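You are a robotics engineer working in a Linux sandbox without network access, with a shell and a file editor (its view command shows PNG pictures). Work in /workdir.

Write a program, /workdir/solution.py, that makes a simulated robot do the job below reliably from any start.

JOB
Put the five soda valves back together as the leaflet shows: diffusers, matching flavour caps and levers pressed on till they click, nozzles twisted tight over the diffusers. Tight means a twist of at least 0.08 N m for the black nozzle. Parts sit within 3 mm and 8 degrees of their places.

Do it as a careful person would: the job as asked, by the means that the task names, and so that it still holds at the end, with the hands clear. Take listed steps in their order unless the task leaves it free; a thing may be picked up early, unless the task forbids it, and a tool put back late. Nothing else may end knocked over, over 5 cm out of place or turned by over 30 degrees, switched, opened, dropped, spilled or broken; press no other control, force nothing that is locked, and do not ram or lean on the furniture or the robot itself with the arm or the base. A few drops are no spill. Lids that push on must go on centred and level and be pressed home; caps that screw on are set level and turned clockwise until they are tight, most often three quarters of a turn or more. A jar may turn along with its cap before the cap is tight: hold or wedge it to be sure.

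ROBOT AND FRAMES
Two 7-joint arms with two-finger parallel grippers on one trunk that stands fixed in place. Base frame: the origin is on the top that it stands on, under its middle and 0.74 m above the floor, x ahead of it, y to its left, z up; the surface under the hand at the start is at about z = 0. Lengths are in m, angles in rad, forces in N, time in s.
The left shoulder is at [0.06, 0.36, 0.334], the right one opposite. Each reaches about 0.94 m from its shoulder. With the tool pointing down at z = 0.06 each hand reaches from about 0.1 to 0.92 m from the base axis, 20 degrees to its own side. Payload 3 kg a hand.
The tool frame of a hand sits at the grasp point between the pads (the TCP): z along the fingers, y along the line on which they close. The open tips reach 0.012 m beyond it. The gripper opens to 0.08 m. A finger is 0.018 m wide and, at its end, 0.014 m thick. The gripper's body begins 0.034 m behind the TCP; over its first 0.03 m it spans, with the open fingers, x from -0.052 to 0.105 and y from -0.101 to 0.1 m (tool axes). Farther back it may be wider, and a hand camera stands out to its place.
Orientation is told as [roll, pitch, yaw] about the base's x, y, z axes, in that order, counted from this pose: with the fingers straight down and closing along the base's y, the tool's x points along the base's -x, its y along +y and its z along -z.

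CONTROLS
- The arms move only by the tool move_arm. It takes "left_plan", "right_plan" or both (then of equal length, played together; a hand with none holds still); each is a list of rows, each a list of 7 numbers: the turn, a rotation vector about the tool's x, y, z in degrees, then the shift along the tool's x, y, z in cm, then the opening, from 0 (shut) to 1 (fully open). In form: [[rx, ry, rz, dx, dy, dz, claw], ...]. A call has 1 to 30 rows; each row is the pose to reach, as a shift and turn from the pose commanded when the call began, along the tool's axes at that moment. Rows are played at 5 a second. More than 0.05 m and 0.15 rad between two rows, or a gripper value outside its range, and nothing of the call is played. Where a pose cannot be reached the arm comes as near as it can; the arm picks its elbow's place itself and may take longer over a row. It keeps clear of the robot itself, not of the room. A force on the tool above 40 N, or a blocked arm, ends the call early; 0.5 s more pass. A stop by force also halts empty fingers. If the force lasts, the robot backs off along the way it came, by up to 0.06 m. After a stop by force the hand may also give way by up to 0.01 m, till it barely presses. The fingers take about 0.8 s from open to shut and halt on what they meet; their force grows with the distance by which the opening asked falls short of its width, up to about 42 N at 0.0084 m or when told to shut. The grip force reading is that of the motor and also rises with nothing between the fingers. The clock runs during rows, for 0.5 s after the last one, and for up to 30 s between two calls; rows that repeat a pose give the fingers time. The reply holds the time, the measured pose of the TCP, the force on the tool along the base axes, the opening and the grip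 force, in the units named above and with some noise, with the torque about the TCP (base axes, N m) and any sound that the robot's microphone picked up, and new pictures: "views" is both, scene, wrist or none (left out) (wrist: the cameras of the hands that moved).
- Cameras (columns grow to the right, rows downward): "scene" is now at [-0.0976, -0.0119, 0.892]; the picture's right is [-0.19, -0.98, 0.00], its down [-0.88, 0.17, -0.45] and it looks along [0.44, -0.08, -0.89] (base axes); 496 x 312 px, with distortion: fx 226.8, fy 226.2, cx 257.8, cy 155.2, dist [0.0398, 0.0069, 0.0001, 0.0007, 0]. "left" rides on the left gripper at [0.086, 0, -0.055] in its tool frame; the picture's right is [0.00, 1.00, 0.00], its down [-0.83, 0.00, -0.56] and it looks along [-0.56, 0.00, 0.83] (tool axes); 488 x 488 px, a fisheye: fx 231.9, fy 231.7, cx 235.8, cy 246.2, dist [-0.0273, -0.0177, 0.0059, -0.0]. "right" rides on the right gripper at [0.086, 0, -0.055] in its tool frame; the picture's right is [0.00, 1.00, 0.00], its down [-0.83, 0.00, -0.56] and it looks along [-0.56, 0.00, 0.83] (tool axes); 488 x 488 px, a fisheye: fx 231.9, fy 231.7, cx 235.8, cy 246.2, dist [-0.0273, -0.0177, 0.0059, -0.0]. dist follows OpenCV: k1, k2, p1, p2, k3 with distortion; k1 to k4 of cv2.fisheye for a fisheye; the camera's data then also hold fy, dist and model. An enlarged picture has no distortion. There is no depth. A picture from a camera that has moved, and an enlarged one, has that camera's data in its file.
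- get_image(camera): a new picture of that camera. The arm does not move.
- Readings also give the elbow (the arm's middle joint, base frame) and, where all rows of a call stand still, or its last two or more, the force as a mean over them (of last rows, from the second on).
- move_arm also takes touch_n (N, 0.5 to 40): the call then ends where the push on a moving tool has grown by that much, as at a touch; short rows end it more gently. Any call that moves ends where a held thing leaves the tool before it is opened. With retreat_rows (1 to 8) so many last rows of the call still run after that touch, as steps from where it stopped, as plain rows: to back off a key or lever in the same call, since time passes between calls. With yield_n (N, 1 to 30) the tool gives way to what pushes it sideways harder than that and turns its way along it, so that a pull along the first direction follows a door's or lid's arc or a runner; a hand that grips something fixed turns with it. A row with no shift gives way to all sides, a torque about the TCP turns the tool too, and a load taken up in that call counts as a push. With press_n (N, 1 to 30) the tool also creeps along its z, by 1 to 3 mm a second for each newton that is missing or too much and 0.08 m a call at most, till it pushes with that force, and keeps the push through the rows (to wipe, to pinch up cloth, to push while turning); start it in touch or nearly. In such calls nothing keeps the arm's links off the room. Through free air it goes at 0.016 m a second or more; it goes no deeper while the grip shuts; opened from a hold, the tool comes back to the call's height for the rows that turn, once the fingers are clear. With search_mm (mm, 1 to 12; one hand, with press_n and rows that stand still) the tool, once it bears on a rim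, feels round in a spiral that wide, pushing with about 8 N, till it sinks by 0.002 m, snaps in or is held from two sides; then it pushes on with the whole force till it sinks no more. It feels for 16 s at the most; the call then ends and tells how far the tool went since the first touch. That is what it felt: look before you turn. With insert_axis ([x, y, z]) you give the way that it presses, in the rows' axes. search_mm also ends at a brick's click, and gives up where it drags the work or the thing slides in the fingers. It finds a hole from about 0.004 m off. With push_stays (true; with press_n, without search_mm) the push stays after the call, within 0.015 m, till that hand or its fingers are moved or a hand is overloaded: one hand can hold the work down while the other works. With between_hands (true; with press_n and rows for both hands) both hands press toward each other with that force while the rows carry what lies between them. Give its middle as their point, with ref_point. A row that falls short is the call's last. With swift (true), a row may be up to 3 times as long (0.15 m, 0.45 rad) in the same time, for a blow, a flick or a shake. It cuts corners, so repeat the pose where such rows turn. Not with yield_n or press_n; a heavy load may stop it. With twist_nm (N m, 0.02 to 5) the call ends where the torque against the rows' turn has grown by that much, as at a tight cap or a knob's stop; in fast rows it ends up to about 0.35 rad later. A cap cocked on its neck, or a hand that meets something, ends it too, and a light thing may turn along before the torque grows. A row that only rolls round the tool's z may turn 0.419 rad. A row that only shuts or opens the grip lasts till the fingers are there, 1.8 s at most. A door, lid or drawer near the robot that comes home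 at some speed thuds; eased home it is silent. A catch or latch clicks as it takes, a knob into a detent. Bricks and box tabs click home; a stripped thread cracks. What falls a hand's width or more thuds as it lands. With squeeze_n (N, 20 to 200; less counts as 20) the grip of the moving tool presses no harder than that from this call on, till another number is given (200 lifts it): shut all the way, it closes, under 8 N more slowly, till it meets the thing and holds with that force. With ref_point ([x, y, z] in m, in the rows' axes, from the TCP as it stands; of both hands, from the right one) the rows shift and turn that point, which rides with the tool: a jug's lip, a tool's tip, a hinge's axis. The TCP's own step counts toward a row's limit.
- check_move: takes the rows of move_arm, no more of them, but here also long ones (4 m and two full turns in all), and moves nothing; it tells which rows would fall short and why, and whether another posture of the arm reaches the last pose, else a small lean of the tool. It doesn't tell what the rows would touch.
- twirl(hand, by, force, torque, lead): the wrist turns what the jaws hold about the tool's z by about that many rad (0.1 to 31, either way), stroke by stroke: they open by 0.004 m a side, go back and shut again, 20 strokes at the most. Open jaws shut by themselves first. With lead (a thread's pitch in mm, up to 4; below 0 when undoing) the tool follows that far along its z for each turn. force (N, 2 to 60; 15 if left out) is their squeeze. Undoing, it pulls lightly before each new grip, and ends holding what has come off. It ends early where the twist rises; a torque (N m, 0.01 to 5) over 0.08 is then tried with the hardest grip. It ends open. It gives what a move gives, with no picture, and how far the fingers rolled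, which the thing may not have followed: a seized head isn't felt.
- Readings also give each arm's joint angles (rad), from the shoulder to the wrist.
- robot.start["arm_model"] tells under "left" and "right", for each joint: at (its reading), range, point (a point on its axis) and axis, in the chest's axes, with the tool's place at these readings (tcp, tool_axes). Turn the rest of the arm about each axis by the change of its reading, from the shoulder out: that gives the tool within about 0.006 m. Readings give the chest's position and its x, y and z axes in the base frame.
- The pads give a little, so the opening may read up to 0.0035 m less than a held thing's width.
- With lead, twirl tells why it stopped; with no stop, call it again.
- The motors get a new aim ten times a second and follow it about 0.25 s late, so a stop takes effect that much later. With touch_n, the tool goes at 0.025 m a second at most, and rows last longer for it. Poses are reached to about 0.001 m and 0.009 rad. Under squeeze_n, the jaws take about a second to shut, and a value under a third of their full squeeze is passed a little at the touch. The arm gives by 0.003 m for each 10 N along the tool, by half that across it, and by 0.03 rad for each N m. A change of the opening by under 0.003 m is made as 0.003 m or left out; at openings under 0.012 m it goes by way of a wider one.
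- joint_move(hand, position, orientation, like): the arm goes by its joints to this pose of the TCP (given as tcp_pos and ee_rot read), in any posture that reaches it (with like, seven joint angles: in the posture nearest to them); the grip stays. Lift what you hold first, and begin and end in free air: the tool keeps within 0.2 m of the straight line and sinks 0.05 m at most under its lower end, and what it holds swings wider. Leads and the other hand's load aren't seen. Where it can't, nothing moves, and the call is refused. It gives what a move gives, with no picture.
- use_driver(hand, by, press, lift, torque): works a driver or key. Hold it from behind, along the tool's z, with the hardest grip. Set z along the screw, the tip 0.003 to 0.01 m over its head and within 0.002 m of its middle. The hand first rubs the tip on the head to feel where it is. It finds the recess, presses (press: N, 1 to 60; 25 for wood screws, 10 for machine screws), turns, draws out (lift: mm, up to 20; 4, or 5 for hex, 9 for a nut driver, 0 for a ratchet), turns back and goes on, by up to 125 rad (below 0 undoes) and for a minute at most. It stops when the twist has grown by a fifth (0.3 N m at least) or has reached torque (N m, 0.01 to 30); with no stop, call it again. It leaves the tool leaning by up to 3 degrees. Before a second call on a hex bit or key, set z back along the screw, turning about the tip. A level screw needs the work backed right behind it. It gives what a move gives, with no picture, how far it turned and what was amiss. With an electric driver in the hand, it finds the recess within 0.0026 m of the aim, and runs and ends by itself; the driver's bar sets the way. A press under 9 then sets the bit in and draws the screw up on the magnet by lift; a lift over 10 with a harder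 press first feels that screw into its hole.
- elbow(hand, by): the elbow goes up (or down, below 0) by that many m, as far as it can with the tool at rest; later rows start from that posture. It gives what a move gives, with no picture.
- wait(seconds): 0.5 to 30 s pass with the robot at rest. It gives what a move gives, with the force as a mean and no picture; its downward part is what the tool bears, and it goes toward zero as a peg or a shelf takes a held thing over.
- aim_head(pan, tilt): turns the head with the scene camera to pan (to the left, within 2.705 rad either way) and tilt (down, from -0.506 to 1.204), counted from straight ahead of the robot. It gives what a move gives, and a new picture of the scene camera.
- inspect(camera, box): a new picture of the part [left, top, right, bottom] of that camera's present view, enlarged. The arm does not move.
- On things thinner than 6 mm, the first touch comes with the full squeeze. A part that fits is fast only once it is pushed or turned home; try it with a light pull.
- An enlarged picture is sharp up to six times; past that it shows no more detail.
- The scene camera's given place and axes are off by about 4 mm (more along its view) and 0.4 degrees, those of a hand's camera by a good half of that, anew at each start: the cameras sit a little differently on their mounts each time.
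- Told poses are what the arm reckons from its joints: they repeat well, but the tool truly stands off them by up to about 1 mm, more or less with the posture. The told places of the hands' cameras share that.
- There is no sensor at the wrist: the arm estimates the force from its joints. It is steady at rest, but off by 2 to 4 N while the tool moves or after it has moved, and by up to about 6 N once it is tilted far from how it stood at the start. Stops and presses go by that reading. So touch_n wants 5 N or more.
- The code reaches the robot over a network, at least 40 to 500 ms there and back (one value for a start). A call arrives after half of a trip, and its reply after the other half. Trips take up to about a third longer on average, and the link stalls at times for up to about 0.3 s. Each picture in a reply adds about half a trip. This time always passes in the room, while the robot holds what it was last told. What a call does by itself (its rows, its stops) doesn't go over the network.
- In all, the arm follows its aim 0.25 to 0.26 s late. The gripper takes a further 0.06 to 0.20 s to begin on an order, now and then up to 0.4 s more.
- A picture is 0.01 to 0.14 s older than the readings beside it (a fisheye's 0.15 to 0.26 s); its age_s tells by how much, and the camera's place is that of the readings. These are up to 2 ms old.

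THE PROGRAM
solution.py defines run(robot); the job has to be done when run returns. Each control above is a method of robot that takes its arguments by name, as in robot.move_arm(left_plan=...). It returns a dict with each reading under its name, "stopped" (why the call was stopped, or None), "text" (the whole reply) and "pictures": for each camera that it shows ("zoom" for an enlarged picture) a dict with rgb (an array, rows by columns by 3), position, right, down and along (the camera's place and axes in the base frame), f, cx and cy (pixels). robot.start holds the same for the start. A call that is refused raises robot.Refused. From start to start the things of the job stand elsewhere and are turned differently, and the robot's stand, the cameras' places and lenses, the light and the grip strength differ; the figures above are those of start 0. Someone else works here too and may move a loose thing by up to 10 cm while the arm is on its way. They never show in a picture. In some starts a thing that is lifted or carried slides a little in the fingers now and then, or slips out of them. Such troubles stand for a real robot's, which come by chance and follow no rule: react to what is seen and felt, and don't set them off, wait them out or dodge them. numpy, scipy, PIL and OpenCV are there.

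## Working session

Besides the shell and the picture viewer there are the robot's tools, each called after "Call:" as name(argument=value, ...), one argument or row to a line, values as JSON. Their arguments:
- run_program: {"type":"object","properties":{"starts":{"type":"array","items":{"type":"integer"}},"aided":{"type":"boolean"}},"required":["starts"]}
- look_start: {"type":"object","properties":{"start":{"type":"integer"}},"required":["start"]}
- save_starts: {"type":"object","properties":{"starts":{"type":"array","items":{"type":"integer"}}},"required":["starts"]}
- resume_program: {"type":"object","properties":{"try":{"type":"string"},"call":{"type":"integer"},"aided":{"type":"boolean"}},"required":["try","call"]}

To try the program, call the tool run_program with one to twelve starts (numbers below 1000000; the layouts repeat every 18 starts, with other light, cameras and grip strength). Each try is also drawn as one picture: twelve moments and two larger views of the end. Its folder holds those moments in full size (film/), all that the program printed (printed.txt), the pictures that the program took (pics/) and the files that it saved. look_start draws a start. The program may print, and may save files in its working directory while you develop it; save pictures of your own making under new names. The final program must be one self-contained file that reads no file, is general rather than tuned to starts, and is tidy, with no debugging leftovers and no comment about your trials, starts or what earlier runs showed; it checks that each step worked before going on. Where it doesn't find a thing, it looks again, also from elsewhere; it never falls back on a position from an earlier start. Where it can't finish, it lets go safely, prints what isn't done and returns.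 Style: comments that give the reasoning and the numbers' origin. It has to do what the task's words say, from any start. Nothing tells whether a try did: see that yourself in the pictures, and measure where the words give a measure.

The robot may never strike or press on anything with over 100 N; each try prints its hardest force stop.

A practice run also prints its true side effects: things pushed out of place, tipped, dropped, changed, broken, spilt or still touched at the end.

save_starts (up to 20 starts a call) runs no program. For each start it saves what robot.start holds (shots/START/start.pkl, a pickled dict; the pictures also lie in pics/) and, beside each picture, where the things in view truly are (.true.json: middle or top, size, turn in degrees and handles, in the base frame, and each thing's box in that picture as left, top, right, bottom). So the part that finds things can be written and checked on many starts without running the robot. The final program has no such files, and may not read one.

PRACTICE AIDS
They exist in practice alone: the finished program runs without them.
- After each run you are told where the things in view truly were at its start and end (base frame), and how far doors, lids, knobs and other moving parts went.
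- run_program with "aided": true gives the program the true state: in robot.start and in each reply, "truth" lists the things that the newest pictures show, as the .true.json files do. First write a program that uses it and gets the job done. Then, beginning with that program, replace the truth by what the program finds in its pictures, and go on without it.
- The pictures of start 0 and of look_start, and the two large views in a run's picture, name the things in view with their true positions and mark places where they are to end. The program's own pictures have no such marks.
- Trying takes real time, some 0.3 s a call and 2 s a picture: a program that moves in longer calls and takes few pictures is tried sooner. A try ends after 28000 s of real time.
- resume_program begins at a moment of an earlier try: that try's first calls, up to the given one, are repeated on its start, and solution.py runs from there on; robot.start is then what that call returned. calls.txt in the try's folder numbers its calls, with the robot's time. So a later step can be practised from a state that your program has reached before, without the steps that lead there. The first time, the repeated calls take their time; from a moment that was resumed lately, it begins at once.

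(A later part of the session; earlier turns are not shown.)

View /tmp/a.png

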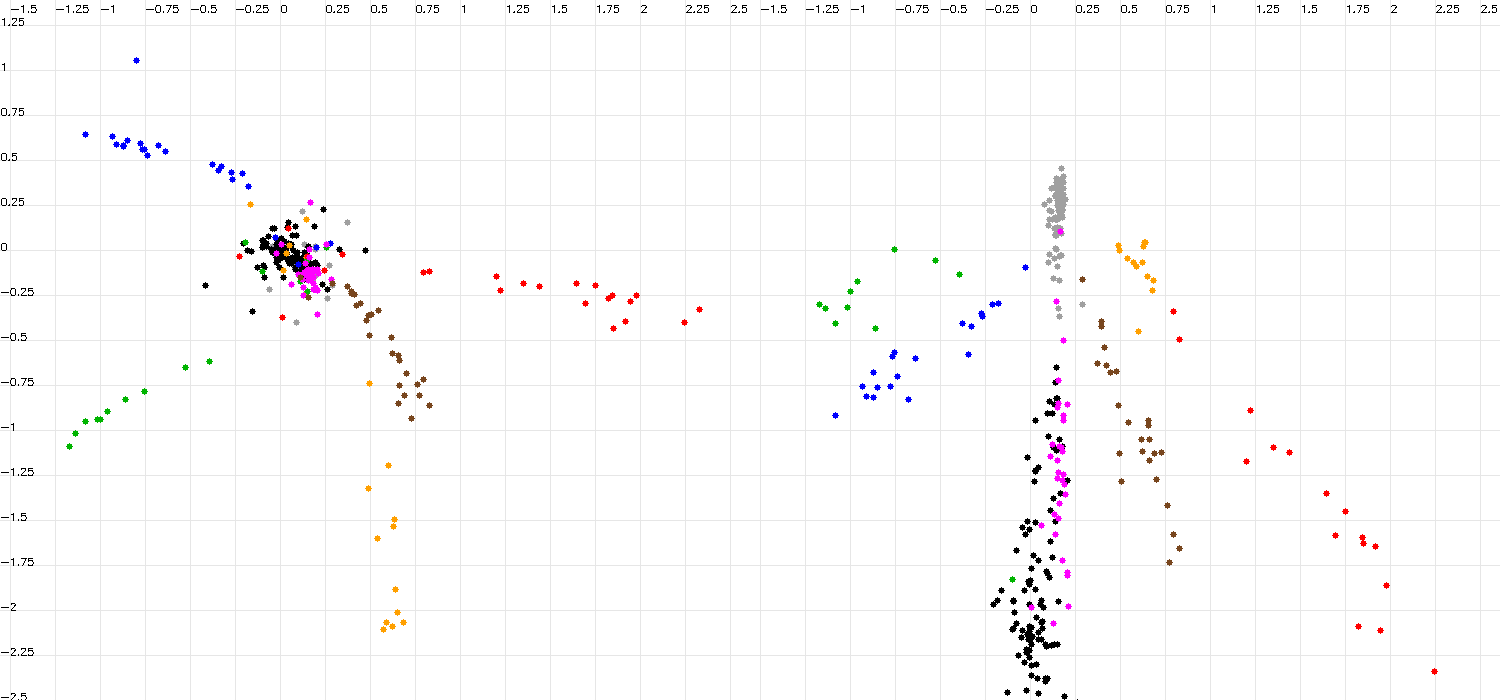

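```bash
cd /workdir && ls . src tools runs && cat src/a_model.py
```

```text
.:
pics
runs
shots
solution.py
src
start0
tools

runs:
002_start0
003_start4
004_start0
005_start0
006_start0
007_start0
008_start0
009_start0
010_start20
010_start32

src:
a_model.py
b_vision.py

tools:
base.py
dev.py
mont.py
"""Put five soda valves together in the leaflet's order: diffusers, nozzles, caps, levers.

The hand cameras map the table from above and are calibrated on the block's coloured rings.
Each part is measured from close by before it is gripped, again in the fingers just before it
is fitted, and a last time on its seat. Hand, grip and way are chosen against a model of all
that stands around. One arm works at a time while the other waits high above its shoulder.

Lengths are in m and angles in rad, in the base frame unless said otherwise.
"""
import itertools
from dataclasses import dataclass, replace
from functools import cached_property

import cv2
import numpy as np
from scipy.optimize import least_squares, linear_sum_assignment
from scipy.spatial.transform import Rotation

UP = np.array([0.0, 0.0, 1.0])


class Setback(Exception):
    """A step did not work; the job takes a new look and goes on from what it sees."""


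# ---------------------------------------------------------------------------------- geometry

def about_z(angle):
    c, s = np.cos(angle), np.sin(angle)
    return np.array([[c, -s, 0], [s, c, 0], [0, 0, 1]])


def about_y(angle):
    c, s = np.cos(angle), np.sin(angle)
    return np.array([[c, 0, s], [0, 1, 0], [-s, 0, c]])


def unit(vectors):
    return vectors / (np.linalg.norm(vectors, axis=-1, keepdims=True) + 1e-12)


def heading(vector):
    return np.arctan2(vector[1], vector[0])


@dataclass(frozen=True, eq=False)
class Frame:
    """A place and three axes (the columns)."""
    origin: np.ndarray
    axes: np.ndarray

    def __matmul__(self, inner):
        return Frame(self.outward(inner.origin), self.axes @ inner.axes)

    def outward(self, points):
        return np.asarray(points) @ self.axes.T + self.origin

    def inward(self, points):
        return (np.asarray(points) - self.origin) @ self.axes

    def inverse(self):
        return Frame(-self.origin @ self.axes, self.axes.T)


def level(x=0.0, y=0.0, z=0.0, yaw=0.0):
    return Frame(np.array([x, y, z], float), about_z(yaw))


@dataclass(frozen=True, eq=False)
class Solid:
    """A box about a frame. Rounding its z edges fully makes it a cylinder."""
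    frame: Frame
    half: np.ndarray
    margin: float = 0.0         # how far to keep off it, by how well its place is known
    rounding: float = 0.0

    def within(self, frame):
        return replace(self, frame=frame @ self.frame)

    def distance(self, points):
        over = np.abs(self.frame.inward(points)) - self.half
        flat = over[:, :2] + self.rounding
        side = np.hypot(*np.maximum(flat, 0).T) + np.minimum(flat.max(1), 0) - self.rounding
        both = np.stack([side, over[:, 2]])
        return np.hypot(*np.maximum(both, 0)) + np.minimum(both.max(0), 0)

    def corners(self, grow=0.0):
        angles = np.radians(np.arange(15, 360, 30))
        rim = np.c_[np.cos(angles), np.sin(angles)]
        rim = np.sign(rim) * (self.half[:2] - self.rounding) + rim * (self.rounding + grow)
        return self.frame.outward([[*xy, z] for xy in rim for z in (-self.half[2], self.half[2])])

    def skin(self, spacing):
        ticks = [np.linspace(-1, 1, int(2 * h / spacing) + 2) for h in self.half]
        lattice = np.stack(np.meshgrid(*ticks), -1).reshape(-1, 3)
        return self.frame.outward(lattice[np.abs(lattice).max(1) == 1] * self.half)


def box(xs, ys, zs, margin=0.0):
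    spans = np.array([xs, ys, zs], float)
    return Solid(level(*spans.mean(1)), np.ptp(spans, axis=1) / 2, margin)


def cylinder(x, y, radius, zs, margin=0.0):
    half = np.array([radius, radius, (zs[1] - zs[0]) / 2])
    return Solid(level(x, y, np.mean(zs)), half, margin, radius)


# Edges are arrays of points along them, each row with its direction: x, y, z, dx, dy, dz.

def circle_edge(radius, z, angles):
    c, s = np.cos(angles), np.sin(angles)
    return np.c_[radius * c, radius * s, np.full_like(c, z), -s, c, 0 * c]


def line_edge(start, end, spacing=0.0015):
    start, way = np.asarray(start), np.subtract(end, start)
    count = max(2, int(np.linalg.norm(way) / spacing))
    shares = (np.arange(count) + 0.5) / count
    return np.c_[start + shares[:, None] * way, np.tile(unit(way), (count, 1))]


def turned_edges(profile, eye):
    """The edges that a convex turned shape, given as (z, radius) pairs, shows to the eye."""
    away, bearing = np.hypot(eye[0], eye[1]), heading(eye)
    angles = np.linspace(0, 2 * np.pi, 40, endpoint=False)
    edges, facing = [], [np.full(len(angles), eye[2] < profile[0][0])]
    for (z0, r0), (z1, r1) in itertools.pairwise(profile):
        graze = (r0 + (r1 - r0) * (eye[2] - z0) / (z1 - z0)) / away
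        facing.append(np.cos(angles - bearing) > graze)
        if abs(graze) < 1:
            for angle in bearing + np.arccos(graze) * np.array([-1, 1]):
                edges.append(line_edge(about_z(angle) @ [r0, 0, z0], about_z(angle) @ [r1, 0, z1]))
    facing.append(np.full(len(angles), eye[2] > profile[-1][0]))
    for k, (z, radius) in enumerate(profile):
        # The rims at the ends are sharp; a bend in between shows only where it is the outline.
        sharp = k in (0, len(profile) - 1)
        shown = facing[k] | facing[k + 1] if sharp else facing[k] ^ facing[k + 1]
        edges.append(circle_edge(radius, z, angles[shown]))
    return np.vstack(edges)


def box_outline(solid, eye):
    """The edges of a box between a face that the eye sees and one that it does not."""
    edges = []
    eye = solid.frame.inward(eye) / solid.half
    for along, first, second in itertools.product(range(3), (-1, 1), (-1, 1)):
        a, b = (along + 1) % 3, (along + 2) % 3
        if (eye[a] * first > 1) != (eye[b] * second > 1):
            ends = np.zeros((2, 3))
            ends[:, along], ends[:, a], ends[:, b] = (-0.7, 0.7), first, second
            # Short edges get as many points as long ones: they alone tell a lengthwise shift.
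            edges.append(line_edge(*solid.frame.outward(ends * solid.half), solid.half[along] / 8))
    return np.vstack(edges)


def in_sight(points, eye, solids):
    """Which of the points none of the solids hides from the eye."""
    steps = np.arange(0.003, 0.1, 0.003)
    rays = (points[:, None] + unit(eye - points)[:, None] * steps[:, None]).reshape(-1, 3)
    free = np.ones(len(rays), bool)
    for solid in solids:
        free &= solid.distance(rays) > 0
    return free.reshape(len(points), -1).all(1)


# ------------------------------------------------------------------------ the things of the job
# All sizes were measured in enlarged pictures from the calibrated hand cameras. A part's frame
# lies in the middle of its foot, with z toward its top; a lever's x runs along its paddle.

@dataclass(frozen=True, eq=False)
class Kind:
    name: str
    radius: float
    height: float
    grip: float             # where the TCP holds it, above its foot
    row: float              # its seat's place on the valve, behind the pin
    mouth: float            # the height at which its foot meets the pin, boss, stud or slot
    seat: float             # the height of its foot when it is home
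    profile: tuple = ()     # the turned body, as (z, radius)


BLOCK_TOP = 0.050
VALVE_PITCH = 0.068
RING_RADIUS = 0.0168
DIFFUSER = Kind('diffuser', 0.009, 0.022, 0.015, 0.0, 0.067, 0.056, ((0, 0.0085), (0.016, 0.009)))
NOZZLE = Kind('nozzle', 0.017, 0.043, 0.018, 0.0, 0.056, BLOCK_TOP,
              ((0, 0.0165), (0.022, 0.0167), (0.043, 0.012)))
CAP = Kind('cap', 0.012, 0.017, 0.015, -0.0515, 0.059, BLOCK_TOP, ((0, 0.012), (0.0162, 0.012)))
LEVER = Kind('lever', 0.014, 0.088, 0.072, 0.0515, 0.066, BLOCK_TOP)
DIFFUSER_NUB = ((0.016, 0.005), (0.020, 0.005), (0.022, 0.0035))
LEVER_BOXES = (box((-0.006, 0.006), (-0.002, 0.002), (0, 0.054)),
               box((-0.014, 0.014), (-0.004, 0.004), (0.054, 0.088)))
RACK_HALF = (0.05, 0.085)
RACK_TOP = 0.006
RACK_SOCKETS = ((-0.03, 0.06), (-0.03, 0.0), (-0.03, -0.06), (0.03, 0.03), (0.03, -0.03))
LEAFLET_WIDTH, LEAFLET_LENGTH, LEAFLET_LEAN = 0.42, 0.31, np.radians(25)
# Hues, as directions in the plane of log(red / green) and log(blue / green).
FLAVOURS = {'red': -5, 'brown': -48, 'orange': -75, 'green': -142, 'blue': 138}


@dataclass(frozen=True, eq=False)
class Part:
    kind: Kind
    colour: str
    frame: Frame

    def within(self, frame):
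        return replace(self, frame=frame @ self.frame)

    @property
    def middle(self):
        return self.frame.outward(UP * self.kind.height / 2)

    @property
    def axis(self):
        return self.frame.axes[:, 2]

    def solids(self, margin=0.0):
        kind = self.kind
        shapes = LEVER_BOXES if kind is LEVER else [cylinder(0, 0, kind.radius, (0, kind.height))]
        return [replace(shape, margin=margin).within(self.frame) for shape in shapes]

    def edges(self, eye, screens=()):
        """The edges that it shows to the eye past the screens, in its own frame."""
        own_eye = self.frame.inward(eye)
        if self.kind is LEVER:
            stem, paddle = (box_outline(shape, own_eye) for shape in LEVER_BOXES)
            edges = np.vstack([stem[in_sight(stem[:, :3], own_eye, LEVER_BOXES[1:])], paddle])
        else:
            edges = turned_edges(self.kind.profile, own_eye)
        if self.kind is DIFFUSER:
            nub = turned_edges(DIFFUSER_NUB, own_eye)[::3]
            body = cylinder(0, 0, DIFFUSER.radius, (0, DIFFUSER_NUB[0][0]))
            edges = np.vstack([edges, nub[in_sight(nub[:, :3], own_eye, [body])]])
        return edges[in_sight(self.frame.outward(edges[:, :3]), eye, screens)]


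def seat_of(kind, valve):
    """A part's home in the block's frame, which lies on the table under the middle pin."""
    return level(kind.row, (valve - 2) * VALVE_PITCH, kind.seat)


def block_solids():
    solids = [box((-0.078, 0.078), (-0.193, 0.193), (0, 0.004), 0.001),
              box((-0.070, 0.070), (-0.168, 0.168), (0, BLOCK_TOP), 0.001)]
    for y in np.arange(-2, 3) * VALVE_PITCH:
        solids += [cylinder(CAP.row, y, 0.006, (BLOCK_TOP, CAP.mouth), 0.001),
                   cylinder(0, y, 0.0122, (BLOCK_TOP, NOZZLE.mouth), 0.001),
                   cylinder(0, y, 0.003, (BLOCK_TOP, DIFFUSER.mouth), 0.002),
                   box((0.046, 0.057), (y - 0.0095, y + 0.0095), (BLOCK_TOP, LEVER.mouth), 0.002)]
    return solids


def rack_solids():
    x, y = RACK_HALF
    return [box((-x, x), (-y, y), (0, RACK_TOP), 0.001)] + [
        box((x - 0.007, x + 0.007), (y - 0.011, y + 0.011), (0, 0.026), 0.004)
        for x, y in RACK_SOCKETS]


def leaflet_solids():
    """The sheet and the room for its prop; the frame lies in the middle of the lower edge."""
    ys = (-LEAFLET_WIDTH / 2, LEAFLET_WIDTH / 2)
    sheet = box((0, 0.01), ys, (0, LEAFLET_LENGTH), 0.012)
    return [sheet.within(Frame(np.zeros(3), about_y(LEAFLET_LEAN))),
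            box((0.05, 0.17), ys, (0, 0.09), 0.008), box((0.09, 0.16), ys, (0, 0.18), 0.008)]


def hand_solids(gap):
    """The hand in its tool frame: from the data sheet and from pictures of it from the side."""
    solids = []
    for side in (-1, 1):
        # A finger: the pad, then two steps for the crank that leads outward behind it.
        for inner, outer, zs in ((0, 0.014, (-0.011, 0.0115)), (0.009, 0.020, (-0.019, -0.011)),
                                 (0.012, 0.026, (-0.035, -0.019))):
            solids.append(box((-0.0095, 0.0095), side * (gap / 2 + np.array([inner, outer])), zs))
    camera = Solid(Frame(np.array([0.092, 0, -0.068]), about_y(-0.6)), np.full(3, 0.0135))
    return solids + [box((-0.022, 0.022), (-0.102, 0.102), (-0.060, -0.0345)),
                     box((-0.032, 0.032), (-0.104, 0.104), (-0.155, -0.060)),
                     box((-0.053, -0.028), (-0.018, 0.018), (-0.087, -0.046)),
                     box((0.030, 0.080), (-0.006, 0.006), (-0.100, -0.072)), camera]
```

```bash
cd /workdir && cat src/b_vision.py
```

```text
# ----------------------------------------------------------------------------------- pictures

class Picture:
    """A picture and its camera. The trim shifts and turns the told camera to where it truly is."""

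    def __init__(self, data, trim=np.zeros(6), screens=()):
        self.data = data
        self.screens = list(screens)    # the camera's own hand, which hides part of the view
        self.told = Frame(np.array(data['position']),
                          np.c_[data['right'], data['down'], data['along']])
        self.camera = self.trimmed(trim)
        self.eye = self.camera.origin
        self.size = np.array(data['rgb'].shape[1::-1])

    def trimmed(self, trim):
        return self.told @ Frame(trim[:3], Rotation.from_rotvec(trim[3:]).as_matrix())

    def project(self, points, camera=None):
        """Columns and rows of points. The told centre counts from the picture's corner."""
        x, y, z = np.moveaxis((camera or self.camera).inward(points), -1, 0)
        data, radius = self.data, np.hypot(x, y) + 1e-12
        if data.get('model') == 'fisheye':
            angle = np.minimum(np.arctan2(radius, z), 1.4)
            scale = angle * np.polyval([*data['dist'][::-1], 1], angle ** 2) / radius
        else:
            # Only enlarged pictures of the head camera are measured in, and they are plain.
            scale = 1 / np.maximum(z, 1e-3)
        return np.stack([data['cx'] + data['f'] * x * scale,
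                         data['cy'] + data.get('fy', data['f']) * y * scale], -1) - 0.5

    def shows(self, pixels):
        inside = ((pixels > 1) & (pixels < self.size - 2)).all(-1)
        if self.data.get('model') == 'fisheye':
            off_centre = np.linalg.norm(pixels - [self.data['cx'], self.data['cy']], axis=-1)
            inside &= off_centre < 0.48 * self.size[0]
        return inside

    def pixel_at(self, point):
        """The length that one pixel spans at a point."""
        return np.linalg.norm(point - self.eye) / self.data['f']

    @cached_property
    def rgb(self):
        return cv2.GaussianBlur(np.asarray(self.data['rgb'], np.float32), (0, 0), 0.7)

    @cached_property
    def tones(self):
        """The root evens out the contrast of edges in the light and in the shade."""
        return np.sqrt(self.rgb + 4)


def sample(image, pixels):
    flat = pixels.reshape(len(pixels), -1, 2).astype(np.float32)
    values = cv2.remap(image, flat, None, cv2.INTER_LINEAR, borderMode=cv2.BORDER_REPLICATE)
    return values.reshape(pixels.shape[:-1] + image.shape[2:])


# ------------------------------------------------------------------- finding things by colour

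CELL = 0.002


def grid(xs, ys):
    return np.stack(np.meshgrid(np.arange(*xs, CELL), np.arange(*ys, CELL), indexing='ij'), -1)


def top_view(picture, cells, z, screens=(), grow=0.003):
    """The picture laid on the cells of a level plane, and which of them it really shows."""
    pixels = picture.project(np.dstack([cells, np.full(cells.shape[:2], z)]))
    seen, eye = picture.shows(pixels).astype(np.uint8), picture.eye
    for solid in [*screens, *picture.screens]:
        rays = solid.corners(grow) - eye
        shadow = eye[:2] + rays[:, :2] * (eye[2] - z) / np.maximum(-rays[:, 2:], 0.003)
        outline = ((shadow - cells[0, 0]) / CELL)[:, ::-1].round().astype(np.int32)
        cv2.fillConvexPoly(seen, cv2.convexHull(outline), 0)
    return sample(picture.rgb, pixels), seen > 0


def colours(rgb, seen, local=False):
    """Masks of the colours of the job. Judged against the table, they are free of the camera's
    cast and exposure; judged against the table nearby, also of shadows and glare."""
    if seen.sum() < 100:
        return {name: np.zeros_like(seen) for name in ('table', 'white', 'black', 'vivid', *FLAVOURS)}
    logs = np.log(rgb + 6)      # the offset keeps the grain in dark places from counting as colour
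    blueness = (logs[..., 2] - logs[..., 0])[seen]
    table = np.median(rgb[seen][blueness >= np.median(blueness)], axis=0)
    around = table
    if local:
        around = cv2.medianBlur(np.where(seen[..., None], rgb, table).astype(np.uint8), 41)
    red, green, blue = np.moveaxis(logs - np.log(table + 6), -1, 0)
    near = logs - np.log(around + 6.0)
    # The table is pale blue, so against it grey lies at (0.14, -0.12) in the plane of hues.
    a, b = red - green - 0.14, blue - green + 0.12
    hue, strength = np.degrees(np.arctan2(b, a)), np.hypot(a, b)
    warmth, light = near[..., 0] - near[..., 2], near.max(-1)
    is_red = (np.abs(hue) < 24) & (strength > 0.45)
    earthy = (hue > -105) & (hue < -10) & ~is_red
    yellower = 25 * light - hue > 62        # orange is both lighter and yellower than brown
    masks = {'red': is_red,
             'brown': earthy & ~yellower & (strength > 0.17) & (light < 0.15),
             'orange': earthy & yellower & (strength > 0.4),
             'green': ((hue < -105) | (hue > 175)) & (strength > 0.35),
             'blue': (hue > 100) & (hue < 175) & (warmth < -0.3),
             'vivid': (strength > 0.4) | (earthy & (strength > 0.17)),
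             'white': (warmth > 0.1) & (strength < 0.17) & (light > (0.1 if local else -0.2)),
             'table': (np.abs(warmth) < 0.13) & (light > -0.9)}
    masks['black'] = (light < -0.65) & (strength < 0.35) & ~masks['brown']
    return {name: mask & seen for name, mask in masks.items()}


def colour_shares(pictures, cells, z):
    """For each colour and cell: the share of the pictures that show this colour there."""
    views = [top_view(picture, cells, z) for picture in pictures]
    masks = [colours(*view) for view in views]
    count = np.maximum(sum(seen for _, seen in views), 1)
    return {name: (sum(m[name] for m in masks) / count).astype(np.float32) for name in masks[0]}


def locate(pictures, cells, pattern):
    """The level frame in which a pattern fits best, and how well (up to 1).

    The pattern lists (colour, weight, z, xs, ys): points where the colour must or must not be.
    The things of the work place face the robot, so turns of up to 30 degrees are tried."""
    shares = {z: colour_shares(pictures, cells, z) for z in {entry[2] for entry in pattern}}
    pad, (rows, columns) = 160, cells.shape[:2]
    layers = [np.pad(cv2.GaussianBlur(shares[z][colour], (0, 0), 1.5), pad)
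              for colour, _, z, _, _ in pattern]
    best = (-np.inf, None)
    for yaw in np.radians(np.arange(-30, 31, 1.5)):
        total = np.zeros((rows, columns), np.float32)
        for layer, (_, weight, _, xs, ys) in zip(layers, pattern):
            points = np.array(list(itertools.product(xs, ys))) @ about_z(yaw)[:2, :2].T
            for i, j in (points / CELL).round().astype(int) + pad:
                total += layer[i:i + rows, j:j + columns] * (weight / len(points))
        if total.max() > best[0]:
            best = (total.max(), level(*cells.reshape(-1, 2)[total.argmax()], 0, yaw))
    return best[1], best[0]


VALVE_YS = np.arange(-2, 3) * VALVE_PITCH
BLOCK_PATTERN = (
    ('vivid', 0.6, BLOCK_TOP, CAP.row + np.array([-0.009, 0.009]), [*VALVE_YS - 0.009, *VALVE_YS + 0.009]),
    ('vivid', -0.3, BLOCK_TOP, [CAP.row], [*VALVE_YS - 0.022, *VALVE_YS + 0.022]),
    ('vivid', -0.3, BLOCK_TOP, [CAP.row + 0.022], VALVE_YS),
    ('white', 0.4, BLOCK_TOP, [-0.005, 0.005], VALVE_YS))
RACK_PATTERN = (
    ('white', 0.5, RACK_TOP, [-0.046, 0.046], np.linspace(-0.08, 0.08, 7)),
    ('white', 0.5, RACK_TOP, np.linspace(-0.045, 0.045, 5), [-0.081, 0, 0.081]),
    ('white', -0.5, RACK_TOP, [-0.054, 0.054], np.linspace(-0.08, 0.08, 7)),
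    ('white', -0.5, RACK_TOP, np.linspace(-0.045, 0.045, 5), [-0.089, 0.089]))
LEAFLET_PATTERN = (
    ('white', 0.4, 0.0, [0.005], np.linspace(-0.205, 0.205, 11)),
    ('white', -0.4, 0.0, [-0.005], np.linspace(-0.205, 0.205, 11)),
    ('white', 0.3, 0.04, [0.04 * np.tan(LEAFLET_LEAN)], [-0.205, 0.205]),
    ('white', -0.3, 0.04, [0.04 * np.tan(LEAFLET_LEAN)], [-0.215, 0.215]),
    ('white', 0.3, 0.12, [0.12 * np.tan(LEAFLET_LEAN)], np.linspace(-0.2, 0.2, 11)))


def table_bounds(pictures, cells):
    """The lowest and the highest x and y of the table top."""
    table = (colour_shares(pictures, cells, 0.0)['table'] > 0.45).astype(np.uint8)
    table = cv2.morphologyEx(table, cv2.MORPH_OPEN, np.ones((15, 15), np.uint8))
    if not table.any():
        raise Setback('the table is not in view')
    return cells[table > 0].min(0), cells[table > 0].max(0)


def find_parts(pictures, cells, screens, floor=0.0):
    """Loose parts, the surest first: patches of a part's colour that are just about its size."""
    wanted = [(DIFFUSER, 'white'), (NOZZLE, 'black')] + [(CAP, name) for name in FLAVOURS]
    # Laid on a plane through the parts' bodies, the patches of all views overlap at the parts.
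    views = [top_view(picture, cells, floor + 0.015, screens) for picture in pictures]
    masks = [colours(*view, local=True) for view in views]
    seen = sum(view[1] for view in views).astype(np.float32)
    away = np.hypot(*np.mgrid[-25:26, -25:26]) * CELL
    scores = []
    for kind, colour in wanted:
        votes = sum(mask[colour] for mask in masks).astype(np.float32)
        inner, outer = away < 0.8 * kind.radius, np.abs(away - 2.2 * kind.radius) < 0.004
        inside, outside = (
            cv2.filter2D(votes, -1, area / area.sum())
            / np.maximum(cv2.filter2D(seen, -1, area / area.sum()), 0.8) for area in (inner, outer))
        scores.append(cv2.GaussianBlur(inside - 1.5 * outside, (0, 0), 1.0))
    scores, parts = np.array(scores), []
    while scores.max() > 0.42 and len(parts) < 40:
        which, i, j = np.unravel_index(scores.argmax(), scores.shape)
        parts.append(Part(*wanted[which], level(*cells[i, j], floor)))
        scores[:, np.linalg.norm(cells - cells[i, j], axis=-1) < parts[-1].kind.radius + 0.012] = 0
    return parts


# -------------------------------------------------------------------- measuring things by edges

def edge_pixels(picture, frame, edges, camera=None):
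    """Where the points of the edges fall in the picture, and the directions across them."""
    pixels = picture.project(frame.outward(edges[:, :3]), camera)
    along = picture.project(frame.outward(edges[:, :3] + 1e-4 * edges[:, 3:]), camera) - pixels
    return pixels, unit(along[:, ::-1] * [1, -1])


def contrast(tones, pixels, across):
    """How clearly the colour steps across these places, from 0 to 1."""
    step = np.linalg.norm(sample(tones, pixels + across) - sample(tones, pixels - across), axis=-1)
    return step ** 2 / (step ** 2 + 0.6 ** 2)     # grain alone makes steps of about 0.2


def nearest_edges(picture, pixels, across, reach):
    """The clearest step within reach (pixels) of each place, and a weight for it."""
    shifts = np.linspace(-reach, reach, 41)
    line = pixels[:, None] + shifts[:, None] * across[:, None]
    step = np.linalg.norm(sample(picture.tones, line + across[:, None])
                          - sample(picture.tones, line - across[:, None]), axis=-1)
    peak = np.zeros(step.shape, bool)
    peak[:, 1:-1] = (step[:, 1:-1] >= step[:, :-2]) & (step[:, 1:-1] > step[:, 2:])
    clear = peak * step ** 2 / (step ** 2 + 0.6 ** 2)
    chosen = np.arange(len(line)), (clear * (1 - 0.4 * (shifts / reach) ** 2)).argmax(1)
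    return line[chosen], clear[chosen]


def fit_edges(pictures, predict, start, spread, reaches):
    """Parameters that bring predicted edges onto those seen; each is about 0 give or take its
    spread. predict(parameters) gives edge_pixels for every picture. Also tells which share of
    the edges is really there."""
    values = np.array(start, float)
    for reach in reaches:
        found = [(across, *nearest_edges(picture, pixels, across, reach))
                 for picture, (pixels, across) in zip(pictures, predict(values))]

        def misses(trial):
            return np.concatenate([((pixels - seen) * across).sum(1)
                                   for (pixels, _), (across, seen, _) in zip(predict(trial), found)])

        weights = np.concatenate([clear for _, _, clear in found])
        for _ in range(2):
            # Steps that belong to something else lie far off and lose their say.
            say = np.sqrt(weights / (1 + (3 * misses(values) / reach) ** 2)) * 3 / reach
            values = least_squares(lambda trial: np.r_[say * misses(trial), trial / spread],
                                   values, x_scale=spread, max_nfev=4).x
    return values, np.mean((weights > 0.3) & (np.abs(misses(values)) < 0.6 * reach))


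def ring_edges():
    ring = circle_edge(RING_RADIUS, BLOCK_TOP + 0.0003, np.linspace(0, 2 * np.pi, 36, endpoint=False))
    return np.vstack([ring + [CAP.row, y, 0, 0, 0, 0] for y in VALVE_YS])


def visible_rings(picture, block, screens):
    edges = ring_edges()
    points = block.outward(edges[:, :3])
    return edges[in_sight(points, picture.eye, [*screens, *picture.screens])
                 & picture.shows(picture.project(points))]


def calibrate(pictures, block, screens):
    """A hand camera's trim and the block's frame, from views of the rings from several sides:
    an error of the mount turns with the hand, while the rings stay."""
    rings = [visible_rings(picture, block, screens) for picture in pictures]

    def predict(values):
        return [edge_pixels(picture, block @ level(*values[6:]), edges, picture.trimmed(values[:6]))
                for picture, edges in zip(pictures, rings)]

    # The data sheet puts the mount within about 2 mm and 0.004 rad.
    spread = np.array([0.002] * 3 + [0.004] * 3 + [0.005, 0.005, 0.001, 0.03])
    values, support = fit_edges(pictures, predict, np.zeros(10), spread, (12, 8, 5, 3, 2))
    return values[:6], block @ level(*values[6:]), support


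def fit_block(picture, block, screens):
    """The block as the arm reckons it in this very posture, which may differ by about 1 mm."""
    edges = visible_rings(picture, block, screens)
    if len(edges) < 20:
        return block
    values, support = fit_edges(
        [picture], lambda values: [edge_pixels(picture, block @ level(*values), edges)],
        np.zeros(3), np.array([0.0005, 0.0005, 0.0003]), (4, 2.5, 2))
    return block @ level(*values) if support > 0.5 else block


def fit_part(picture, part, frame_for, ranges, spread, screens=()):
    """Measure a part. frame_for(parameters) places it; each parameter is tried over its range.
    Gives the part and the share of its edges that the picture bears out."""
    screens = [*screens, *picture.screens]
    # The ranges' steps move an edge by up to about 1 mm, so edges are widened to that.
    blur = max(0.0008 / picture.pixel_at(part.middle), 1.0)
    tones = cv2.GaussianBlur(picture.tones, (0, 0), 0.7 * blur)
    trials = np.array(list(itertools.product(*ranges)))
    edges = replace(part, frame=frame_for(trials.mean(0))).edges(picture.eye, screens)
    if len(edges) < 20:
        return part, 0.0
    pixels, across = map(np.array, zip(*(edge_pixels(picture, frame_for(t), edges) for t in trials)))
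    scores = contrast(tones, pixels, blur * across) - contrast(tones, pixels, blur * across[..., ::-1] * [1, -1])
    scores, results = scores.mean(1), []
    for _ in range(3):
        start = scores.argmax()
        scores[np.abs(pixels - pixels[start]).mean((1, 2)) < 2 * blur] = -1
        values, support = fit_edges(
            [picture], lambda values: [edge_pixels(picture, frame_for(values), edges)],
            trials[start], np.array(spread), (2.5 * blur, 1.5 * blur, max(blur, 1.6)))
        results.append((replace(part, frame=frame_for(values)), support))
    return max(results, key=lambda result: result[1])


def span(limit, step):
    return np.arange(-limit, limit + step / 2, step)


def fit_standing(picture, part, reach, screens):
    """A part that may have shifted on what it stands on."""
    return fit_part(picture, part, lambda v: level(*v) @ part.frame,
                    [span(reach, 0.0012)] * 2, [0.02] * 2, screens)


def fit_held(picture, part, tool):
    """A part that may have slid and swivelled between the flat pads."""
    held = tool.inverse() @ part.frame
    # A shift toward the camera changes the picture little and is tried in longer steps.
    toward = unit((tool.inward(picture.eye) - tool.inward(part.middle)) * [1, 0, 1])
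    aside = np.cross(toward, [0, 1, 0])

    def frame_for(v):
        return tool @ Frame(v[0] * aside + v[1] * toward + [0, v[3], 0], about_y(v[2])) @ held

    swivels = span(0.24, 0.03 if part.kind is LEVER else 0.08)
    return fit_part(picture, part, frame_for, [span(0.0096, 0.0012), span(0.009, 0.003), swivels, [0]],
                    [0.004, 0.002, 0.05, 0.0003])
```

```bash
cd /workdir && cat tools/dev.py tools/base.py; cat /tmp/g.py; cat solution.py | head -120
```

```text
import sys,pickle,glob,time,os
sys.path.insert(0,'/workdir/tools')
for f in sorted(glob.glob('/workdir/src/[a-y]_*.py')): exec(compile(open(f).read(),f,'exec'))
def toolframe(r,h): return Frame(np.array(r[h+'_tcp_pos']),Rotation.from_euler('xyz',r[h+'_ee_rot']).as_matrix()@np.diag([-1.,1,-1]))
def overlay(pic,part,text='',size=360,screens=()):
    e=part.edges(pic.eye,[*screens,*pic.screens]); px=pic.project(part.frame.outward(e[:,:3]))
    if not len(px): px=pic.project(part.middle[None])
    c=(px.max(0)+px.min(0))/2; w=max(np.ptp(px,axis=0).max()*0.85,30); s=size/2/w
    im=cv2.warpAffine(np.ascontiguousarray(pic.data['rgb'][...,::-1]),np.array([[s,0,size/2-s*c[0]],[0,s,size/2-s*c[1]]]),(size,size),flags=cv2.INTER_CUBIC)
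    im=(255*(im/255.)**0.7).astype(np.uint8)
    for p in (px-c)*s+size/2: cv2.circle(im,(int(round(p[0])),int(round(p[1]))),1,(0,0,255) if part.colour not in('red','orange') else (0,255,0),-1)
    for k,t in enumerate(text.split('\n')): cv2.putText(im,t,(2,12+13*k),0,0.42,(0,255,255))
    return im
def mont(ims,cols,out='/tmp/a.png'):
    H=max(i.shape[0] for i in ims);W=max(i.shape[1] for i in ims); M=np.zeros((-(-len(ims)//cols)*H,cols*W,3),np.uint8)
    for k,i in enumerate(ims): M[k//cols*H:k//cols*H+i.shape[0],k%cols*W:k%cols*W+i.shape[1]]=i
    cv2.imwrite(out,M)
import numpy as np, pickle, cv2
from scipy.spatial.transform import Rotation as Rot
R0=np.diag([-1.,1,-1])
def Rz(a): return Rot.from_euler('z',a).as_matrix()
def down(yaw,pitch=0): return Rz(yaw)@R0@Rot.from_euler('y',pitch).as_matrix()
def proj(pic,P):
    d=np.atleast_2d(P)-pic['position']; x,y,z=d@pic['right'],d@pic['down'],d@pic['along']
    m=pic.get('model'); fy=pic.get('fy',pic['f'])
    if m=='fisheye':
        r=np.hypot(x,y)+1e-12; t=np.arctan2(r,z); k=pic['dist']; td=t*(1+k[0]*t**2+k[1]*t**4+k[2]*t**6+k[3]*t**8); a,b=x/r*td,y/r*td
    else:
        a,b=x/z,y/z
        if m=='radial':
            k=pic['dist']; r2=a*a+b*b; g=1+k[0]*r2+k[1]*r2**2+k[4]*r2**3
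            a,b=a*g+2*k[2]*a*b+k[3]*(r2+2*a*a),b*g+k[2]*(r2+2*b*b)+2*k[3]*a*b
    return np.c_[pic['cx']+pic['f']*a,pic['cy']+fy*b]
class B:
    def __init__(s,robot):
        s.robot=robot; s.r=robot.start; s.cmd={h:s.pose(h) for h in ('left','right')}; s.log=[]; s.claw={h:min(1,s.r[h+'_finger_gap']/0.08) if s.r[h+'_grip_force']<5 else 0 for h in s.cmd}
    def pose(s,h): return np.array(s.r[h+'_tcp_pos']),Rot.from_euler('xyz',s.r[h+'_ee_rot']).as_matrix()@R0
    def show(s,h,tag=''):
        r=s.r
        extra=[l for l in r['text'].split('\n') if not l.startswith(('clock','left_','right_','chest','head pan','left joints','right joints','stopped'))]
        print(tag,r['clock'],*[r[h+k] for k in ('_tcp_pos','_ee_rot','_contact_force','_torque','_finger_gap','_grip_force')],r['stopped'],extra)
    def call(s,name,h,tag='',**kw):
        r=getattr(s.robot,name)(**kw)
        if 'clock' in r: s.r=r; s.show(h,tag or name)
        s.log.append((tag,r)); return r
    def go(s,h,p=None,R=None,claw=None,hold=0,step=0.045,tag='',**kw):
        p0,Ra=s.cmd[h]; p=p0 if p is None else np.array(p); R=Ra if R is None else R
        if claw is not None: s.claw[h]=claw
        d=Ra.T@(p-p0); rv=Rot.from_matrix(Ra.T@R).as_rotvec()
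        n=int(max(np.linalg.norm(d)/step,np.linalg.norm(rv)/0.14))+1
        rows=[[*np.degrees(rv*k/n),*(d*100*k/n),s.claw[h]] for k in range(1,n+1)]
        rows+=[rows[-1]]*hold
        r=s.call('move_arm',h,tag,**{h+'_plan':[[float(v) for v in w] for w in rows]},**kw); s.cmd[h]=(p,R)
        if r['stopped'] or 'press_n' in kw: s.cmd[h]=s.pose(h)
        return r
    def jm(s,h,p,R,**kw):
        r=s.call('joint_move',h,hand=h,position=list(map(float,p)),orientation=[float(v) for v in Rot.from_matrix(R@R0.T).as_euler('xyz')],**kw); s.cmd[h]=(np.array(p),R); return r
    def zoom(s,cam,pic,P,w,hh=None,tag='z'):
        u,v=proj(pic,P)[0]; hh=hh or w
        return s.call('inspect','left',tag,camera=cam,box=[int(u-w),int(v-hh),int(u+w),int(v+hh)])
    def save(s): pickle.dump(s.log,open('log.pkl','wb'))
exec(open('/workdir/tools/dev.py').read())
np.set_printoptions(precision=4,suppress=True)
for s in (20,32):
    L=pickle.load(open(f'runs/010_start{s}/log.pkl','rb')); hd=[r for t,r in L if t=='head'][0]
    P=[Picture(r['pictures']['zoom'],screens=[x.within(toolframe(hd,t[4:])) for x in hand_solids(0.08)[:7]]) for t,r in L if t in('zoomleft','zoomright')]
    H=[Picture(r['pictures']['zoom']) for t,r in L if t=='zoomscene']
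    t0=time.time(); cells=grid((0,0.95),(-1,1)); lo,hi=table_bounds(P+H,cells); print(lo,hi,time.time()-t0)
    cells=grid((0.0,hi[0]),(lo[1],hi[1])); F=[]
    for pat in (BLOCK_PATTERN,RACK_PATTERN,LEAFLET_PATTERN):
        f,sc=locate(P,cells,pat); print(f.origin,heading(f.axes[:,0]),sc,time.time()-t0); F.append(f)
    S=[x.within(f) for f,g in zip(F,(block_solids,rack_solids,leaflet_solids)) for x in g()]
    S+=[x for xy in RACK_SOCKETS for x in Part(LEVER,'black',F[1]@level(*xy,RACK_TOP)).solids()]
    S+=[cylinder(0.05,y,0.09,(0,0.35)) for y in (0.36,-0.36)]+[box((-0.1,0.06),(y-0.1,y+0.1),(0,0.14)) for y in (0.36,-0.36)]+[cylinder(0,0,0.06,(0,0.15))]
    T=[t for t in hd['truth'] if 'lever' not in t['name']]; o=[]
    for p in find_parts(P,cells,S):
        t=min(T,key=lambda t:np.linalg.norm(p.middle-t['centre'])); o.append('%s%s:%.1f'%(p.colour,'' if t['name'].startswith(p.colour) else '!!',1000*np.linalg.norm((p.middle-t['centre'])[:2])))
    print(len(o),o,time.time()-t0)
ims=[]
for run,h,trim in (('006','left',np.zeros(6)),('007','right',np.load('/tmp/c0r.npy')+[0,0,0,0.0021,-0.0021,0])):
    L=pickle.load(open(f'runs/{run}_start0/log.pkl','rb'))
    for (t0,r0),(t,r) in zip(L,L[1:]):
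        if t in('part','done','held','over') and 'clock' in r0:
            tf=toolframe(r0,h); pic=Picture(r['pictures']['zoom'],trim,[x.within(tf) for x in hand_solids(r0[h+'_finger_gap']+0.001)[:7]])
            if np.linalg.norm(pic.eye-tf.origin)>0.15: continue
            tt=min(r['truth'],key=lambda q:np.linalg.norm((tf.origin-q['centre'])*[1,1,0.1]))
            if np.linalg.norm((tf.origin-tt['centre'])[:2])>0.02: continue
            kind={'diffuser':DIFFUSER,'nozzle':NOZZLE,'cap':CAP,'lever':LEVER}[tt['name'].split()[-1]]
            part=Part(kind,tt['name'].split()[0],level(*tt['centre'][:2],tt['foot_top_z'][0])); t1=time.time()
            q,sup=fit_standing(pic,part,0.012,[]); ims.append(overlay(pic,q,'%s %.2f %s %.1fs'%(t,sup,np.round((q.middle-part.middle)*1000,1),time.time()-t1),size=440))
mont(ims[:12],4)
import numpy as np, pickle, cv2
from scipy.spatial.transform import Rotation as Rot
R0=np.diag([-1.,1,-1])
def Rz(a): return Rot.from_euler('z',a).as_matrix()
def down(yaw,pitch=0): return Rz(yaw)@R0@Rot.from_euler('y',pitch).as_matrix()
def proj(pic,P):
    d=np.atleast_2d(P)-pic['position']; x,y,z=d@pic['right'],d@pic['down'],d@pic['along']
    m=pic.get('model'); fy=pic.get('fy',pic['f'])
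    if m=='fisheye':
        r=np.hypot(x,y)+1e-12; t=np.arctan2(r,z); k=pic['dist']; td=t*(1+k[0]*t**2+k[1]*t**4+k[2]*t**6+k[3]*t**8); a,b=x/r*td,y/r*td
    else:
        a,b=x/z,y/z
        if m=='radial':
            k=pic['dist']; r2=a*a+b*b; g=1+k[0]*r2+k[1]*r2**2+k[4]*r2**3
            a,b=a*g+2*k[2]*a*b+k[3]*(r2+2*a*a),b*g+k[2]*(r2+2*b*b)+2*k[3]*a*b
    return np.c_[pic['cx']+pic['f']*a,pic['cy']+fy*b]
class B:
    def __init__(s,robot):
        s.robot=robot; s.r=robot.start; s.cmd={h:s.pose(h) for h in ('left','right')}; s.log=[]; s.claw={h:min(1,s.r[h+'_finger_gap']/0.08) if s.r[h+'_grip_force']<5 else 0 for h in s.cmd}
    def pose(s,h): return np.array(s.r[h+'_tcp_pos']),Rot.from_euler('xyz',s.r[h+'_ee_rot']).as_matrix()@R0
    def show(s,h,tag=''):
        r=s.r
        extra=[l for l in r['text'].split('\n') if not l.startswith(('clock','left_','right_','chest','head pan','left joints','right joints','stopped'))]
        print(tag,r['clock'],*[r[h+k] for k in ('_tcp_pos','_ee_rot','_contact_force','_torque','_finger_gap','_grip_force')],r['stopped'],extra)
    def call(s,name,h,tag='',**kw):
        r=getattr(s.robot,name)(**kw)
        if 'clock' in r: s.r=r; s.show(h,tag or name)
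        s.log.append((tag,r)); return r
    def go(s,h,p=None,R=None,claw=None,hold=0,step=0.045,tag='',**kw):
        p0,Ra=s.cmd[h]; p=p0 if p is None else np.array(p); R=Ra if R is None else R
        if claw is not None: s.claw[h]=claw
        d=Ra.T@(p-p0); rv=Rot.from_matrix(Ra.T@R).as_rotvec()
        n=int(max(np.linalg.norm(d)/step,np.linalg.norm(rv)/0.14))+1
        rows=[[*np.degrees(rv*k/n),*(d*100*k/n),s.claw[h]] for k in range(1,n+1)]
        rows+=[rows[-1]]*hold
        r=s.call('move_arm',h,tag,**{h+'_plan':[[float(v) for v in w] for w in rows]},**kw); s.cmd[h]=(p,R)
        if r['stopped'] or 'press_n' in kw: s.cmd[h]=s.pose(h)
        return r
    def jm(s,h,p,R,**kw):
        r=s.call('joint_move',h,hand=h,position=list(map(float,p)),orientation=[float(v) for v in Rot.from_matrix(R@R0.T).as_euler('xyz')],**kw); s.cmd[h]=(np.array(p),R); return r
    def zoom(s,cam,pic,P,w,hh=None,tag='z'):
        u,v=proj(pic,P)[0]; hh=hh or w
        return s.call('inspect','left',tag,camera=cam,box=[int(u-w),int(v-hh),int(u+w),int(v+hh)])
    def save(s): pickle.dump(s.log,open('log.pkl','wb'))
def run(robot):
    b=B(robot); b.show=lambda *a:None
    for h,s in (('left',1),('right',-1)):
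        p,R=b.pose(h)
        b.go(h,[p[0],p[1],0.42])
        r=b.go(h,[0.31,0.36*s,0.62],down(0,np.radians(22)),hold=2,step=0.035,views='wrist',tag='rest'+h); print(r[h+'_tcp_pos'],r[h+'_joint angles'],r[h+'_elbow'],r['stopped'],'reach' in r['text'])
    def view(cam,pic,x0,x1,y0,y1):
        P=np.array([[x,y,0] for x in (x0,x1) for y in (y0,y1)])-pic['position']
        a=P@pic['right']/(P@pic['along']); c=P@pic['down']/(P@pic['along'])
        uv=proj(pic,np.array([pic['position']+pic['along']+pic['right']*u+pic['down']*v for u,v in ((a.min(),c.min()),(a.max(),c.max()))]))
        H,W=pic['rgb'].shape[:2]; box=np.clip(uv,0,[W,H]).ravel()
        z=b.call('inspect','left','zoom'+cam,camera=cam,box=[round(float(v),1) for v in box])['pictures']['zoom']
        b.log.append(('box',(box,a.min(),a.max(),c.min(),c.max())))
    b.call('aim_head','left','head',pan=0,tilt=1.05)
    pics={}
    for t,r in b.log: pics.update(r['pictures'])
    for h,s in (('left',1),('right',-1)):
        view(h,pics[h],0.04,0.72,0.05*s,0.7*s)
        view(h,pics[h],0.04,0.72,-0.3*s,0.3*s)
    for s in (1,-1): view('scene',pics['scene'],0.05,0.8,-0.1*s,0.75*s)
    b.save()
```

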